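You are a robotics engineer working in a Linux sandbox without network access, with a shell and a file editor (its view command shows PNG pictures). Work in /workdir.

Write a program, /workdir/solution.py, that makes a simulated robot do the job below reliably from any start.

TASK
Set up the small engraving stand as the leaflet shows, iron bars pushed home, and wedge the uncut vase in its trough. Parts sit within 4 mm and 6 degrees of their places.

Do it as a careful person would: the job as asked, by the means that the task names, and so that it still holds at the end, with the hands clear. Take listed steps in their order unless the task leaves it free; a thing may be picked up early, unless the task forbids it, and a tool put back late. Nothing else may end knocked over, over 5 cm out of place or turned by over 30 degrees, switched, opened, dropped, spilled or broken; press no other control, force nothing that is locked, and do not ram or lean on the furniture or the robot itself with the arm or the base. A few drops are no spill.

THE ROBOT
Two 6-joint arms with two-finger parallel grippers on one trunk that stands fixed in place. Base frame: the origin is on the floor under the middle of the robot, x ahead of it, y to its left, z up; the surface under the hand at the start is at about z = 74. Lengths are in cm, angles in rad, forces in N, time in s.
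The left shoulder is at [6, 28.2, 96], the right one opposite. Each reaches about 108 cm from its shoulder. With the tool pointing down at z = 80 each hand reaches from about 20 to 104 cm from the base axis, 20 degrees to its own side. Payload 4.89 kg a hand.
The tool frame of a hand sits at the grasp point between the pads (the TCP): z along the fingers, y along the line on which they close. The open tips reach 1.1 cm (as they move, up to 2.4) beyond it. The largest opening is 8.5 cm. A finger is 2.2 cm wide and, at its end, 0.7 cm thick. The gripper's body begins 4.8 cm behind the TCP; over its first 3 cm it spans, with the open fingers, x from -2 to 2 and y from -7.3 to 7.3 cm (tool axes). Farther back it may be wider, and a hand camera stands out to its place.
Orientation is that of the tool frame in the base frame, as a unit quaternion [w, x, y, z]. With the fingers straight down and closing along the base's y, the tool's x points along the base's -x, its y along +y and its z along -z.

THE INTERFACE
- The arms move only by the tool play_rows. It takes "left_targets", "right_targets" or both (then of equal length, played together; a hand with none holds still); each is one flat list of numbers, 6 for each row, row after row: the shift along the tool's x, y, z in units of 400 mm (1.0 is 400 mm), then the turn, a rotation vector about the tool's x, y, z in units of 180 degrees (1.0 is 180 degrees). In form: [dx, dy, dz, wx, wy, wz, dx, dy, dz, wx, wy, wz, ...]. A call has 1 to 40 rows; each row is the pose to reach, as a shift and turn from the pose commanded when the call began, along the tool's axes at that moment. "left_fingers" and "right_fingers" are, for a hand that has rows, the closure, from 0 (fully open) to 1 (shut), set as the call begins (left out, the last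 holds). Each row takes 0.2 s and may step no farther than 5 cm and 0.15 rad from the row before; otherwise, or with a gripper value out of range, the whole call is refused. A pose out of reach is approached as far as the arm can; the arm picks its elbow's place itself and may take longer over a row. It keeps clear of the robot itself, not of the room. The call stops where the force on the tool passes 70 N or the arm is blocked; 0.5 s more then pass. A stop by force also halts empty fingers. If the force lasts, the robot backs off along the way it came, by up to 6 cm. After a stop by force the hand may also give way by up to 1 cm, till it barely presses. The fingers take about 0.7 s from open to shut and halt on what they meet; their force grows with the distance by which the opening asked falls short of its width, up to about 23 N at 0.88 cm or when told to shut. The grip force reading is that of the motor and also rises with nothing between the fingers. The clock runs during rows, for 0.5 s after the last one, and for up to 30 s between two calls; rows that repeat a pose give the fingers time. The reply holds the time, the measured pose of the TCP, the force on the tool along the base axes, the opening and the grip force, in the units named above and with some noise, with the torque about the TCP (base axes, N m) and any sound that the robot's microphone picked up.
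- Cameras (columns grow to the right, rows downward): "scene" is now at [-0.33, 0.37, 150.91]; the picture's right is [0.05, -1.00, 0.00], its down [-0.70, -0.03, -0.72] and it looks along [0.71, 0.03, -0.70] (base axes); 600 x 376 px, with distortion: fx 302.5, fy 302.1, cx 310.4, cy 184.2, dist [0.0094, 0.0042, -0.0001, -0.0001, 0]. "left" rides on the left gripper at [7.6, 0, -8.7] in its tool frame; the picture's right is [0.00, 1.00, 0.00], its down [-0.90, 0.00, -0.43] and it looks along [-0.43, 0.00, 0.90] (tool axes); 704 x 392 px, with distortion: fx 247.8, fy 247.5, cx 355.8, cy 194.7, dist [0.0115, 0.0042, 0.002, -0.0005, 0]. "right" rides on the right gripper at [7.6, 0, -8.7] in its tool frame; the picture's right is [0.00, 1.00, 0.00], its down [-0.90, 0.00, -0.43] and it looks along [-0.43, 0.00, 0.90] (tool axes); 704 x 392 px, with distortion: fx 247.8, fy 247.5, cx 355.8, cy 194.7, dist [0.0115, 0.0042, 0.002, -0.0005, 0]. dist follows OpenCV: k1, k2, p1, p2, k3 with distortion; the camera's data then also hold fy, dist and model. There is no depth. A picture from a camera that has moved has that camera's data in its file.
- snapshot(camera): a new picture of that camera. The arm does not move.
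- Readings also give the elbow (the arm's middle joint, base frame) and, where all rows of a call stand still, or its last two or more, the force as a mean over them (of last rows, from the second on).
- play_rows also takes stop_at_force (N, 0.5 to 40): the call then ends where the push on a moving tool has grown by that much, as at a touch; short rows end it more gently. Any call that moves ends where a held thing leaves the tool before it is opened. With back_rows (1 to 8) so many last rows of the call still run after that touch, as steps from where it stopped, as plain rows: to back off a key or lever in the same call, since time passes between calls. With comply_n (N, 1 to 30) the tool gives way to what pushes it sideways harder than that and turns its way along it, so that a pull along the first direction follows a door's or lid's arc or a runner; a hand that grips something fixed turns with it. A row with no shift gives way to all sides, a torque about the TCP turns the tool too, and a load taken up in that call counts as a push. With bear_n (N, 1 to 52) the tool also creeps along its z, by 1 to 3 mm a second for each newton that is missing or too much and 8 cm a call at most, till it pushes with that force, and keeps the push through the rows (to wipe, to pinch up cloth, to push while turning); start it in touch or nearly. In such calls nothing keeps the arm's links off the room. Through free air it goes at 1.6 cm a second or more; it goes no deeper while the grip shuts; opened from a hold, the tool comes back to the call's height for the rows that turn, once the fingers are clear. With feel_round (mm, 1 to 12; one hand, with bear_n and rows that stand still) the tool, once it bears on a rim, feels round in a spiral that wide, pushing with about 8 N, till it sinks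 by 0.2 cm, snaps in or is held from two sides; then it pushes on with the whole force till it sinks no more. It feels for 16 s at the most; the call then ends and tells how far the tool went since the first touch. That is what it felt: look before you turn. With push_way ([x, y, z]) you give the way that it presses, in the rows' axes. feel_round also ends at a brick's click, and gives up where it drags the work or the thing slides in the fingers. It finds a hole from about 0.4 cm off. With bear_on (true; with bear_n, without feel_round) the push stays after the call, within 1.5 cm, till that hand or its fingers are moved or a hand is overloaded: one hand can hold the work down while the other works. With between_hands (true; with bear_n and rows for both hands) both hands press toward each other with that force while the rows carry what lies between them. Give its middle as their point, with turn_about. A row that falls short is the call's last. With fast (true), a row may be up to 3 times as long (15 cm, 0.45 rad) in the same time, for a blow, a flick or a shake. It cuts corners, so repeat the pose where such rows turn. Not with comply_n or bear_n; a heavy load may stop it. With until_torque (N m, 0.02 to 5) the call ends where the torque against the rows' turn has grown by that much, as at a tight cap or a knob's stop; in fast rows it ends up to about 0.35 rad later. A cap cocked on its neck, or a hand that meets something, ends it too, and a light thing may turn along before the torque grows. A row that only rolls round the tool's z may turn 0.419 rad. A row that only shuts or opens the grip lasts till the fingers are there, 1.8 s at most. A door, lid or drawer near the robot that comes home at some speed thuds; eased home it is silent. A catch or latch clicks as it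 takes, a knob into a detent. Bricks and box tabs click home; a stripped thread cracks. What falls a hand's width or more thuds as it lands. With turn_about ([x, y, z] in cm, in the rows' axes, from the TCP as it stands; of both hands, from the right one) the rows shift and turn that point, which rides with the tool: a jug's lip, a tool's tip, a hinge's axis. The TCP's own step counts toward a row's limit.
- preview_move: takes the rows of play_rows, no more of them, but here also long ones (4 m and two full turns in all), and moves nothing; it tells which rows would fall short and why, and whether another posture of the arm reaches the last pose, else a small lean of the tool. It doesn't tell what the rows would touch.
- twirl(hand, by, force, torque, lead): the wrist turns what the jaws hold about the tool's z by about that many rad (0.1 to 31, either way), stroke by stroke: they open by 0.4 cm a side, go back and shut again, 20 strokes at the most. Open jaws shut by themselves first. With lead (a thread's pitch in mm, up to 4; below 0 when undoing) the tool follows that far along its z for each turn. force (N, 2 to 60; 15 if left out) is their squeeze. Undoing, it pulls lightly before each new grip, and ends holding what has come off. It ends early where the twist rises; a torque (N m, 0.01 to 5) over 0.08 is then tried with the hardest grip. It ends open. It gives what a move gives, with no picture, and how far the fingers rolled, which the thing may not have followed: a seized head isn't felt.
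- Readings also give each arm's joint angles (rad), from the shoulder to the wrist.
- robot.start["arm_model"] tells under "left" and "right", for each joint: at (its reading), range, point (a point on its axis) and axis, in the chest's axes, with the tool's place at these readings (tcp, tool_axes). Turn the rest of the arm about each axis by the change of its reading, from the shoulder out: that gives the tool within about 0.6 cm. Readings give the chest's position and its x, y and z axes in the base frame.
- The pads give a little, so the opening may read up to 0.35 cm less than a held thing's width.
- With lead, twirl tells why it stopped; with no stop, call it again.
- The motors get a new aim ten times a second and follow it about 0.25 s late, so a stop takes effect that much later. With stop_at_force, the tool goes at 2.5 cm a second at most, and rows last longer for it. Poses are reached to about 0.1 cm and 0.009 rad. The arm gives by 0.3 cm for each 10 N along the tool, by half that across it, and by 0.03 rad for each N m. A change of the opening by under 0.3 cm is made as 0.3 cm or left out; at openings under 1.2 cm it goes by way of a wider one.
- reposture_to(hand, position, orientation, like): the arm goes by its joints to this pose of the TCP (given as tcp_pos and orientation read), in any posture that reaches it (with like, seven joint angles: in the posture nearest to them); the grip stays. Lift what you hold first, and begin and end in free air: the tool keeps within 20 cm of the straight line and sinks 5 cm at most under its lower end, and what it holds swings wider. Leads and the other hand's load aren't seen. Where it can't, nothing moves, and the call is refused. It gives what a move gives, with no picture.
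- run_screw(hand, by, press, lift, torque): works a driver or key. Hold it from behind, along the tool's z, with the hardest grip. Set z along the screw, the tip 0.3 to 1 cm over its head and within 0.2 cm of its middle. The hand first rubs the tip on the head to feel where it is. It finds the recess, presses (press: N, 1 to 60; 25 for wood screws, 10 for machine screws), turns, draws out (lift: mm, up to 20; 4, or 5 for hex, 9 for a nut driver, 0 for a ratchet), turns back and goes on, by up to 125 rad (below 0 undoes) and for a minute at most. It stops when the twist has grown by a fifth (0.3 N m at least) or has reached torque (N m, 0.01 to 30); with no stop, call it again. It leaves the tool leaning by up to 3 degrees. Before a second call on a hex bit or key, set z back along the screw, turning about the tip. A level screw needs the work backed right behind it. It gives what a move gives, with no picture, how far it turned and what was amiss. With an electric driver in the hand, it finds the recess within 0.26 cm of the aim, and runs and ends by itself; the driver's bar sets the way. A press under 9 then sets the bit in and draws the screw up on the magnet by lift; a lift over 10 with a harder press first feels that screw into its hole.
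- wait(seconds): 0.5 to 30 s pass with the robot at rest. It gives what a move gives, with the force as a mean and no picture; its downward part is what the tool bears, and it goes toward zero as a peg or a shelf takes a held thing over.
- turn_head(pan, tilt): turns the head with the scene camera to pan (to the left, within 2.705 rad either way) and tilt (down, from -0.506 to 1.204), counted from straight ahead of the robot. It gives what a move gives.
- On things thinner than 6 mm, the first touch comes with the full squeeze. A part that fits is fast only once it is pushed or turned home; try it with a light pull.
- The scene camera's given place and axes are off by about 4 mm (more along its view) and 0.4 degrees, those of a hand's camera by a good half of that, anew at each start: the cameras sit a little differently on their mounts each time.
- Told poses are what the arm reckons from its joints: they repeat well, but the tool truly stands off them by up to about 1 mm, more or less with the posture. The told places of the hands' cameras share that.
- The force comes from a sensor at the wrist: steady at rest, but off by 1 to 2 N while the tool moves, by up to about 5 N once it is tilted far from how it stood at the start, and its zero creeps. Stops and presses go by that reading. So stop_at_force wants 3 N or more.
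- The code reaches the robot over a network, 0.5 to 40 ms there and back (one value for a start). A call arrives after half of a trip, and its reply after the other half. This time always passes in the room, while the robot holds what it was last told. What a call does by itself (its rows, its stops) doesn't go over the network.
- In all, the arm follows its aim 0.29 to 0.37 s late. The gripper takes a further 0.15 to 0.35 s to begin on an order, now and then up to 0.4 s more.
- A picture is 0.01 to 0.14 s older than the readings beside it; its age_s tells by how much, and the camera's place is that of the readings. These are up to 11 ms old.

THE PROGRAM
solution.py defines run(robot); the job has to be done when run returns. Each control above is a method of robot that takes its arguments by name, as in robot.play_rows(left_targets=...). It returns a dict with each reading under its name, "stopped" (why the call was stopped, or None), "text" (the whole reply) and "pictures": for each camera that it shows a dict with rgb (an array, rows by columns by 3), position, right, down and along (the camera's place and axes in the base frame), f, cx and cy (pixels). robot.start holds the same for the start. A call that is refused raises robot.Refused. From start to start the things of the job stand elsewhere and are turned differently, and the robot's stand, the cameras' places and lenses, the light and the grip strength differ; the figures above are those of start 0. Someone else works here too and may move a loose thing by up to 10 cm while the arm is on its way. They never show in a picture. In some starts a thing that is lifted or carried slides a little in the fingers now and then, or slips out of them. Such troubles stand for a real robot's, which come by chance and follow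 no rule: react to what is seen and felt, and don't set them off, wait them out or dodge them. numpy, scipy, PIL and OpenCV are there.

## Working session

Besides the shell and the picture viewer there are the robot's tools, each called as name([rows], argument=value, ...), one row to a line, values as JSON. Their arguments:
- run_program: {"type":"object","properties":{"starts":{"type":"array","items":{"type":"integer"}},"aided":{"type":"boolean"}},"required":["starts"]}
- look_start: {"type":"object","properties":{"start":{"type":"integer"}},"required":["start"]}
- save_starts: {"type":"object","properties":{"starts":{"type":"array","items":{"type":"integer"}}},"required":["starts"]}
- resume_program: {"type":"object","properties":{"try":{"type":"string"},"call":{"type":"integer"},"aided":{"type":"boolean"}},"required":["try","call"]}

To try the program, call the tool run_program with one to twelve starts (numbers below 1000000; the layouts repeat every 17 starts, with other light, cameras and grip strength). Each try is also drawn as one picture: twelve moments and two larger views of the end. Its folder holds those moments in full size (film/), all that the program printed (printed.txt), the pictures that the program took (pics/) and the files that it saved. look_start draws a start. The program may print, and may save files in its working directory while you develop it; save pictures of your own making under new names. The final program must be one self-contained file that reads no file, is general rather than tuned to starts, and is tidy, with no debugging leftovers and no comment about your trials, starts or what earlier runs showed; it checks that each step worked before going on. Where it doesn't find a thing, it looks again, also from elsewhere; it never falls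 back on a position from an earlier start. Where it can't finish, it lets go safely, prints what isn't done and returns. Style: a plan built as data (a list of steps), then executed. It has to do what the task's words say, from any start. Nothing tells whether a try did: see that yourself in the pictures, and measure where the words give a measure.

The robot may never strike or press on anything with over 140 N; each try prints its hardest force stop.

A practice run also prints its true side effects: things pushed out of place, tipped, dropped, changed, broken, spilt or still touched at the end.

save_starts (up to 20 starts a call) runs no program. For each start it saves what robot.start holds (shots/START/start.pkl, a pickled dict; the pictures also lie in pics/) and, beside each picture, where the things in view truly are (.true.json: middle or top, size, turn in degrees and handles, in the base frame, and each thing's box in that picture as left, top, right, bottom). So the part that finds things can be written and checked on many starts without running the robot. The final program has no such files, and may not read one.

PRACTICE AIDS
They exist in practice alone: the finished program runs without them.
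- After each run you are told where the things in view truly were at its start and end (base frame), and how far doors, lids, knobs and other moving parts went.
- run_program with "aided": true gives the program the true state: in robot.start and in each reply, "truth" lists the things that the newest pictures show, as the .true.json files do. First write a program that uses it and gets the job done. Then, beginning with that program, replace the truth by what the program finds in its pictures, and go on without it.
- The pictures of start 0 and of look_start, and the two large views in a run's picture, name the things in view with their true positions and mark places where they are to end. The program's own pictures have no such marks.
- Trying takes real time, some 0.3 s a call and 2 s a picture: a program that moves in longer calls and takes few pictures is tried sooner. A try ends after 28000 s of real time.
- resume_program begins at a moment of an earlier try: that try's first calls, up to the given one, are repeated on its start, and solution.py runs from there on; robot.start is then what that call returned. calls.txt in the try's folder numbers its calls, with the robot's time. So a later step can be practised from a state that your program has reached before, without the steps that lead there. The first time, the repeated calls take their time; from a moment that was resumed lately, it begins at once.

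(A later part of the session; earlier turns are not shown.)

```bash
cd /workdir && wc -l src/*.py && ls runs | tail -20
```

```text
   173 src/a_geometry.py
   186 src/b_shapes.py
   309 src/c_views.py
   148 src/d_arms.py
   205 src/e_finding.py
   209 src/f_planning.py
   124 src/g_rig.py
   227 src/h_job.py
   388 src/i_work.py
  1969 total
015_start42
015_start43
015_start44
015_start45
015_start46
015_start47
016_start16
016_start5
017_start48
017_start49
017_start50
017_start51
017_start52
017_start53
017_start54
017_start55
017_start56
017_start57
017_start58
017_start59
```

View /tmp/a.png

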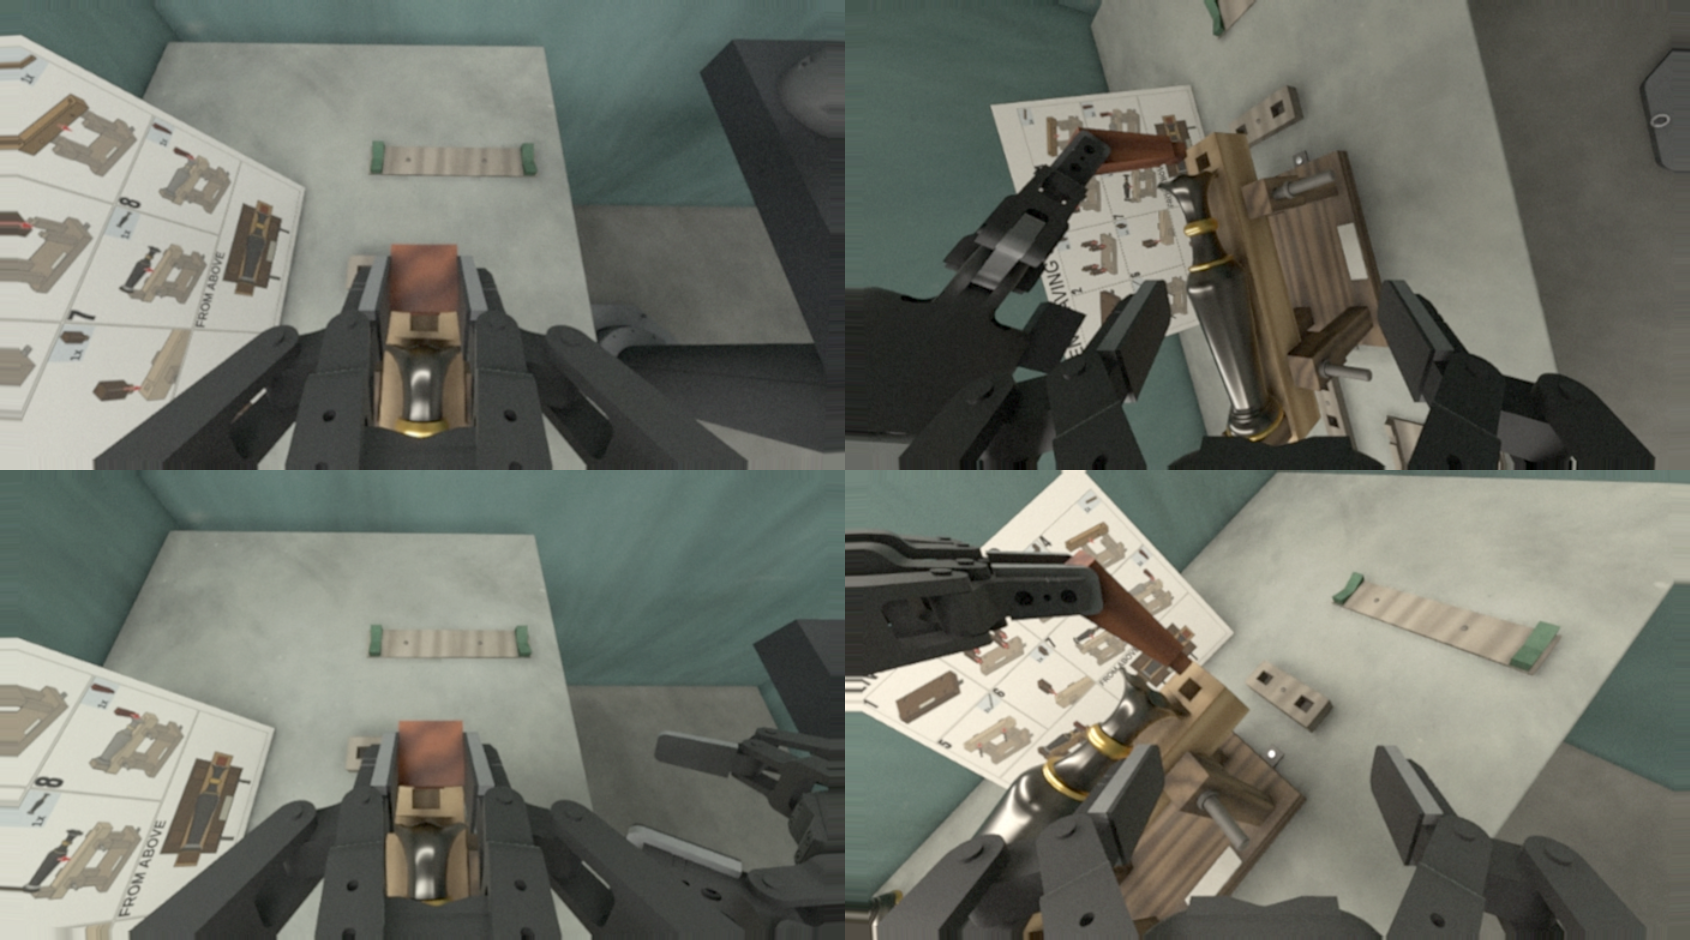

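```bash
cd /workdir && cat src/a_geometry.py src/b_shapes.py
```

```text
"""Sets up the small engraving stand as its leaflet shows and wedges the uncut vase in the trough.

The parts are found by matching their shapes to pictures from the hand cameras.
Grips and paths are planned against what was found, and every step is checked by eye and by touch.
Lengths are in cm, forces in N, and a pose is a 4 x 4 matrix in the base frame.
"""
import contextlib
import itertools
from dataclasses import dataclass
from functools import cache, cached_property

import cv2
import numpy as np
from scipy import ndimage
from scipy.spatial.transform import Rotation

TABLE = 74.0
X, Y, Z = np.eye(3)


class Trouble(Exception):
    """A step did not go as it should."""


# ---------------------------------------------------------------- poses


def make_pose(rotation=np.eye(3), position=(0, 0, 0)):
    rotation, position = np.asarray(rotation, float), np.asarray(position, float)
    pose = np.zeros(np.broadcast_shapes(rotation.shape[:-2], position.shape[:-1]) + (4, 4))
    pose[..., :3, :3], pose[..., :3, 3], pose[..., 3, 3] = rotation, position, 1
    return pose


def shift(x=0.0, y=0.0, z=0.0):
    return make_pose(position=(x, y, z))


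def spin(axis, radians):
    """Rotation matrices about one axis, for one angle or an array of them."""
    radians = np.asarray(radians, float)[..., None, None]
    cross = np.cross(np.eye(3), axis)
    return np.eye(3) + np.sin(radians) * cross + (1 - np.cos(radians)) * (cross @ cross)


def turn(axis, degrees):
    return make_pose(spin(axis, np.radians(degrees)))


def inverse(pose):
    return np.linalg.inv(pose)


def place(pose, points):
    """Points of a frame in its parent's axes; a stack of poses gives a stack of point sets."""
    return points @ np.swapaxes(pose[..., :3, :3], -1, -2) + pose[..., None, :3, 3]


def moved(pose, vector):
    return make_pose(pose[..., :3, :3], pose[..., :3, 3] + vector)


def nudged(pose, step):
    """The pose shifted by step[:3] and turned about its origin by step[3:], in the parent's axes."""
    return make_pose(Rotation.from_rotvec(step[..., 3:]).as_matrix() @ pose[:3, :3], pose[:3, 3] + step[..., :3])


def difference(pose, origin):
    """The step that nudges origin into pose."""
    rotation = Rotation.from_matrix(pose[:3, :3] @ origin[:3, :3].T).as_rotvec()
    return np.r_[pose[:3, 3] - origin[:3, 3], rotation]


def apart(a, b):
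    """Distance and angle in degrees between two poses."""
    step = difference(a, b)
    return np.linalg.norm(step[:3]), np.degrees(np.linalg.norm(step[3:]))


def unit(vectors):
    return vectors / np.maximum(np.linalg.norm(vectors, axis=-1, keepdims=True), 1e-9)


def dot(a, b):
    return (a * b).sum(-1)


def grid(*axes):
    return np.stack(np.meshgrid(*axes, indexing="ij"), -1)


def spread(points, count):
    """Some of the points, each as far as can be from those before it."""
    distance, chosen = np.linalg.norm(points - points.mean(0), axis=1), []
    for _ in range(count):
        chosen.append(points[distance.argmax()])
        distance = np.minimum(distance if len(chosen) > 1 else np.inf, np.linalg.norm(points - chosen[-1], axis=1))
    return np.array(chosen)


def climb(score, size, rounds=5, count=400):
    """Random search for the best step, in units of its expected size; score takes a stack of steps."""
    rng, best = np.random.default_rng(0), np.zeros((1, size))
    for width in 0.55 ** np.arange(rounds):
        steps = np.r_[best, best[rng.integers(len(best), size=count)] + width * rng.normal(size=(count, size))]
        scores = score(steps)
        best = steps[np.argsort(-scores)[:5]]
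    return best[0], scores.max()


# ---------------------------------------------------------------- blocks

FACES = [(0, 1, 2, 3), (4, 5, 6, 7), (0, 1, 5, 4), (3, 2, 6, 7), (0, 3, 7, 4), (1, 2, 6, 5)]
EDGES = [(sorted(set(FACES[f]) & set(FACES[g])), f, g)
         for f, g in itertools.combinations(range(6), 2) if f // 2 != g // 2]


def block(x, y, z, top_x=None, top_y=None):
    """The corners of a box, tapered if its top differs. A range is (low, high) or a half width."""
    def level(xs, ys, height):
        (x0, x1), (y0, y1) = [r if isinstance(r, tuple) else (-r, r) for r in (xs, ys)]
        return [(x0, y0, height), (x1, y0, height), (x1, y1, height), (x0, y1, height)]
    return np.array(level(x, y, z[0]) + level(top_x or x, top_y or y, z[1]), float)


def surface_points(blocks, spacing):
    """Points all over the faces of some blocks."""
    points = []
    for a, b, c, d in np.reshape(np.array(blocks)[:, FACES], (-1, 4, 3)):
        along, across = [int(np.linalg.norm(corner - a) / spacing) + 2 for corner in (b, d)]
        points.append(np.linspace(np.linspace(a, b, along), np.linspace(d, c, along), across).reshape(-1, 3))
    return np.unique(np.concatenate(points).round(3), axis=0)


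class Solid:
    """A union of blocks."""

    def __init__(self, corners):
        self.corners = np.reshape(corners, (-1, 8, 3)).astype(float)
        faces = self.corners[:, FACES]
        normals = unit(np.cross(faces[:, :, 2] - faces[:, :, 0], faces[:, :, 3] - faces[:, :, 1]))
        middles = faces.mean(2)
        self.normals = normals * np.sign(dot(normals, middles - self.corners.mean(1)[:, None]))[..., None]
        self.offsets = dot(self.normals, middles)
        self.low, self.high = self.corners.min(1), self.corners.max(1)

    def distance(self, points, reach=3.0):
        """How far each point is from the solid (negative inside), up to reach."""
        flat = points.reshape(-1, 3).T.copy()
        result = np.full(flat.shape[1], float(reach))
        low, high = self.low - reach, self.high + reach
        for i in np.flatnonzero((low < flat.max(1, initial=-1e9)).all(1) & (high > flat.min(1, initial=1e9)).all(1)):
            near = np.flatnonzero((flat[1] > low[i, 1]) & (flat[1] < high[i, 1]) & (flat[2] < high[i, 2]))
            heights = self.normals[i] @ flat[:, near] - self.offsets[i][:, None]
            slabs = np.maximum(heights[::2], heights[1::2])
            outside = np.sqrt((np.maximum(slabs, 0) ** 2).sum(0))
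            result[near] = np.minimum(result[near], outside + np.minimum(slabs.max(0), 0))
        return result.reshape(points.shape[:-1])

    def hides(self, points, eye, swell=0.0):
        """Whether the solid, grown by swell, is in the way from each point to the eye."""
        hidden = np.zeros(len(points), bool)
        if not len(points):
            return hidden
        low, high = np.minimum(points.min(0), eye) - 1, np.maximum(points.max(0), eye) + 1
        for i in np.flatnonzero((self.low < high).all(1) & (self.high > low).all(1)):
            start = self.normals[i] @ points.T - self.offsets[i][:, None] - swell
            end = (self.normals[i] @ eye - self.offsets[i] - swell)[:, None]
            crossing = start / np.where(start == end, 1e-9, start - end)
            enter = np.where(start > 0, np.where(end > 0, 2, crossing), 0).max(0)
            leave = np.where((start <= 0) & (end > 0), crossing, 1).min(0)
            hidden |= enter < leave
        return hidden


# ---------------------------------------------------------------- shapes


class Shape:
    """A thing made of blocks, each of some material, with holes cut in it.

    It can rest with any of the directions in rests downward. It is the same after any of the turns in twins,
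    and looks much the same after those in flips.
    """
    swell = -0.04

    def __init__(self, pieces, holes=(), rests=(-Z,), twins=(np.eye(4),), flips=(), rounding=0.0, spacing=0.45):
        self.rests, self.twins, self.flips = unit(np.array(rests, float)), np.array(twins), flips
        self.materials = [material for material, _ in pieces]
        self.solid = Solid([corners for _, corners in pieces])
        self.holes = Solid(holes) if len(holes) else None
        self.points = surface_points(self.solid.corners, max(1.5, 2 * spacing))
        self.rounding, self.spacing = rounding, spacing
        self.radius = np.linalg.norm(self.points - (self.points.min(0) + self.points.max(0)) / 2, axis=1).max()
        self.edges = self.find_edges()

    @cached_property
    def template(self):
        """Points spread through the inside, their materials, and points in the air just around it."""
        low, high = self.solid.low.min(0), self.solid.high.max(0)
        points = np.random.default_rng(0).uniform(low - 1.2, high + 1.2, (30000, 3))
        distance = self.solid.distance(points)
        inside, outside = spread(points[distance < max(-0.2, 0.5 * distance.min())], 100), spread(points[(distance > 0.5) & (distance < 1)], 100)
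        return inside, self.material_at(inside, cut=False), outside

    def material_at(self, points, cut=True):
        """The name of the material at each point, empty where there is air."""
        names = np.full(len(points), "", object)
        for material, corners in zip(self.materials, self.solid.corners):
            names[Solid(corners).distance(points) < 0] = material
        if self.holes and cut:
            names[self.holes.distance(points) < 0] = ""
        return names

    def find_edges(self):
        """Rows of point, tangent and both face normals along the edges that show."""
        rows = []
        for solid in filter(None, (self.solid, self.holes)):
            for corners, normals in zip(solid.corners, solid.normals):
                for (i, j), f, g in EDGES:
                    length = np.linalg.norm(corners[j] - corners[i])
                    count = int(length / self.spacing) if length > 0.8 else 0
                    for share in np.linspace(0.3 / length, 1 - 0.3 / length, count):
                        rows.append([corners[i] + share * (corners[j] - corners[i]),
                                     unit(corners[j] - corners[i]), normals[f], normals[g]])
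        rows = np.array(rows)
        signs = np.array([(1, 1), (1, -1), (-1, -1), (-1, 1)])
        around = np.array([self.material_at(rows[:, 0] + 0.06 * (a * rows[:, 2] + b * rows[:, 3])) for a, b in signs])
        filled = (around != "").T
        count, mixed = filled.sum(1), np.array([len(set(names)) > 2 for names in around.T])
        facing = np.where((count == 1)[:, None], -signs[filled.argmax(1)], signs[filled.argmin(1)])
        surface = unit(((-filled.astype(int) @ signs)[:, :, None] * rows[:, 2:]).sum(1))
        rows[:, 2:] = np.where((count == 2)[:, None, None], surface[:, None], rows[:, 2:] * facing[:, :, None])
        keep = (count == 1) | ((count < 4) & mixed)
        self.convex = (count == 1)[keep]
        self.sunk = self.holes.distance(rows[keep, 0]) < 0.01 if self.holes else np.zeros(keep.sum(), bool)
        return rows[keep]

    def outline(self, eye):
        """Points and tangents of the edges seen from an eye in the shape's frame, and which lie on its contour."""
        points, tangents, first, second = np.moveaxis(self.edges, 1, 0)
        rays = unit(eye - points)
        facing = np.sort([dot(rays, first), dot(rays, second)], 0)
        contour = self.convex & (facing[0] < 0.05) & ~self.sunk
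        seen = np.where(contour | self.sunk, facing[1] > 0.1, facing[0] > 0.15)
        outward = unit(first + second)
        across = unit(np.cross(tangents, rays))
        across *= np.sign(dot(across, outward))[:, None]
        bulge = np.where(contour[:, None], across, outward) - first - second
        points = points + self.rounding * self.convex[:, None] * bulge
        seen &= ~self.solid.hides(points + 0.02 * outward + 0.3 * rays, eye, self.swell)
        return points[seen], np.cross(rays, across)[seen], across[seen], contour[seen]


class Lathed(Shape):
    """A thing turned about its z axis, given by sections of (z, radius) points, each of some material, and by its rims."""

    def __init__(self, sections, rims, **options):
        self.rims = rims
        self.spans = [(material, *low, *high) for material, profile in sections for low, high in zip(profile, profile[1:])]
        self.ends = np.array([self.spans[0][1] * Z, self.spans[-1][3] * Z])
        self.swell = -0.2 * max(radius for _, radius, _ in rims)
        half = np.array([(0, -1.12), (0.97, -0.56), (0.97, 0.56), (0, 1.12)])
        super().__init__([(material, np.r_[np.c_[side * r0 * half, [z0] * 4], np.c_[side * r1 * half, [z1] * 4]])
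                          for material, z0, r0, z1, r1 in self.spans for side in (1, -1)],
                         twins=turn(Z, np.arange(0, 360, 15)), **options)

    def find_edges(self):
        """Rows of z, radius and slope along the profile."""
        return np.array([(z0 + share * (z1 - z0), r0 + share * (r1 - r0), (r1 - r0) / (z1 - z0))
                         for _, z0, r0, z1, r1 in self.spans for count in [max(1, int((z1 - z0) / self.spacing))]
                         for share in (np.arange(count) + 0.5) / count])

    def outline(self, eye):
        z, radius, slope = self.edges.T
        cosine = (radius + slope * (eye[2] - z)) / np.hypot(*eye[:2])
        z, radius, slope, cosine = [np.tile(a[np.abs(cosine) < 0.95], 2) for a in (z, radius, slope, cosine)]
        angle = np.arctan2(eye[1], eye[0]) + np.arccos(cosine) * np.repeat((1, -1), len(z) // 2)
        radial = np.c_[np.cos(angle), np.sin(angle), 0 * angle]
        points, across = [radius[:, None] * radial + z[:, None] * Z], [unit(radial - slope[:, None] * Z)]
        contour = [np.ones(len(z), bool)]
        for z, radius, side in self.rims:
            angle = np.linspace(0, 2 * np.pi, max(16, int(12 * radius)), endpoint=False)
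            radial = np.c_[np.cos(angle), np.sin(angle), 0 * angle]
            rim = radius * radial + z * Z
            rays = unit(eye - rim)
            facing = np.sort([dot(rays, radial), side * rays[:, 2]], 0)
            normal = unit(np.cross(np.cross(Z, radial), rays))
            normal *= np.sign(dot(normal, radial + side * Z))[:, None]
            seen = (facing[1] > 0.05) & (facing[0] < 0.2)
            points, across, contour = points + [rim[seen]], across + [normal[seen]], contour + [seen[seen]]
        points, across, contour = map(np.concatenate, (points, across, contour))
        seen = ~self.solid.hides(points, eye, self.swell)
        return points[seen], np.cross(unit(eye - points), across)[seen], across[seen], contour[seen]


def tenon(x, y, shoulder, end):
    """The two blocks of a light tenon with its chamfered end."""
    chamfer = end - 0.25 * np.sign(end - shoulder)
    inset = [(r[0] + 0.25, r[1] - 0.25) if isinstance(r, tuple) else r - 0.25 for r in (x, y)]
    return [block(x, y, (shoulder, chamfer)), block(x, y, (chamfer, end), *inset)]


def around(middle, half):
    return (middle - half, middle + half)


def of(material, blocks):
    return [(material, corners) for corners in blocks]


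HALF_TURNS = [np.eye(4), turn(Z, 180)]
MORTISES = [(x, y) for x in (4.5, -4.5) for y in (8.5, -8.5)]

SHAPES = {
    "base": Shape([("walnut", block(7.0, 12.5, (0, 2.8))), ("white", block((-6.8, -4.6), 3.6, (2.6, 2.8)))],
                  [block(around(x, 0.85), around(y, 0.85), (1.0, 2.8)) for x, y in MORTISES]),
    "leg": Shape([("walnut", block(1.4, 1.4, (-4, 4)))] + of("pine", tenon(0.8, 0.8, 4, 5.6) + tenon(0.8, 0.8, -4, -5.6)),
                 rests=(-Z, -X), twins=[turn(Z, a) @ turn(X, b) for a in (0, 90, 180, 270) for b in (0, 180)], rounding=0.15),
    "bearer": Shape(of("walnut", [block(1.6, 6.2, (-2.7, -0.3)), block(1.6, (2.9, 6.2), (-0.3, 2.4)),
                                  block(1.6, (-6.2, -2.9), (-0.3, 2.4)),
                                  block(1.6, (2.9, 6.2), (2.4, 2.7), top_y=(3.2, 6.2)),
                                  block(1.6, (-6.2, -2.9), (2.4, 2.7), top_y=(-6.2, -3.2))])
                    + [("pine", block(0.38, 0.38, (-0.3, 0.7)))],
                    [block(0.85, around(y, 0.85), (-2.7, -1)) for y in (4.5, -4.5)],
                    rests=(-Z, Z, X, Y), twins=HALF_TURNS, rounding=0.05),
    "plank": Shape([("pine", block(15.6, 2.8, (-2.1, 2.1)))],
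                   [block(around(x, 0.75), 1.05, (0.2, 2.1)) for x in (13.5, -13.5)],
                   rests=(-Z, Z, Y, X), twins=HALF_TURNS, flips=[turn(X, 180)]),
    "bar": Lathed([("iron", [(-8.75, 0.5), (-4.3, 0.5)]), ("iron", [(-4.3, 0.8), (-3.9, 0.8)]),
                   ("iron", [(-3.9, 0.5), (8.25, 0.5), (8.75, 0.25)])],
                  [(-8.75, 0.5, -1), (-4.3, 0.8, -1), (-3.9, 0.8, 1), (8.75, 0.25, 1)],
                  rests=[(0, -1, 0.025)], flips=[turn(Y, 180)]),
    "cleat": Shape([("walnut", block(1.2, 2.4, (-1.5, 3.3)))] + of("walnut", tenon(0.7, 1.0, -1.5, -3.3)),
                   rests=(-Z, Z, X, Y), twins=HALF_TURNS, rounding=0.15),
    "wedge": Shape([("red", block((-1.4, 0.4), 1.4, (-2.6, 4.4), top_x=1.4))]
                   + of("red", tenon((-1.1, 0.3), 1.0, -2.6, -4.4)),
                   rests=(-X, (7, 0, -1), Y, -Y, Z, -Z), rounding=0.05),
    "vase": Lathed([("gold", [(-12.05, 2.85), (-11.55, 2.85)]),
                    ("black", [(-11.55, 2.6), (-10.9, 2.05), (-10.1, 1.72), (2, 2.85), (2.8, 2.7), (3.6, 2.2)]),
                    ("gold", [(3.6, 2.2), (4.25, 2.0)]), ("black", [(4.25, 1.75), (5.3, 1.3), (6.75, 1.2)]),
                    ("gold", [(6.75, 1.58), (7.9, 1.58)]),
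                    ("black", [(7.9, 1.17), (9.5, 1.2), (10.8, 1.7), (11.6, 2.6), (12.05, 2.9)])],
                   [(-12.0, 2.8, -1), (-11.55, 2.8, 1), (3.65, 2.15, -1), (4.15, 2.05, 1), (6.88, 1.47, -1),
                    (7.78, 1.47, 1), (11.65, 2.85, -1), (12.0, 2.85, 1)], rests=(-Y, -Z, Z)),
    "leaflet": Shape([("white", block((-9.6, -9.3), 21, (0, 26.5), top_x=(-0.2, 0.1)))], spacing=1.5),
    "leg rack": Shape([("beige", block((3.7, 7.3), (17.8, 40.2), (0, 1.95)))],
                      [block(around(5.5, 0.9), around(y, 0.9), (0.3, 1.95)) for y in (20, 26, 32, 38)], spacing=0.6),
    "small rack": Shape([("beige", block((-2.2, 10.2), (-22.9, -18.9), (0, 2.15)))],
                        [block(around(x, 1.1), around(-20.95, 0.8), (0.3, 2.15)) for x in (0.2, 7.8)], spacing=0.6),
    "tray": Shape(of("beige", [block((-15.8, -3.0), (24.3, 33.7), (0, 0.5)), block((-4.0, -3.0), (24.3, 33.7), (0.5, 1.8)),
                               block((-15.8, -14.8), (24.3, 33.7), (0.5, 1.8))]), spacing=0.6),
    "cradle": Shape([("beige", block((-16.5, 8.5), (-42.8, -36.2), (0, 0.5))),
                     ("black", block((-16.5, -14.5), (-42.8, -36.2), (0.5, 2.2))),
                     ("black", block((6.5, 8.5), (-42.8, -36.2), (0.5, 2.2)))], spacing=0.6),
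    "bolts": Shape(of("iron", [block(0.9, (12.5, 14.3), (0, 0.7)), block(0.9, (-14.3, -12.5), (0, 0.7))])),
    "floor": Shape(of("iron", [block((-50, -21.8), 80, (-1, -0.5)), block((-21.8, 50), (-80, -65), (-1, -0.5))]), spacing=20),
}
FIXTURES = ("leg rack", "small rack", "tray", "cradle", "bolts", "floor")
```

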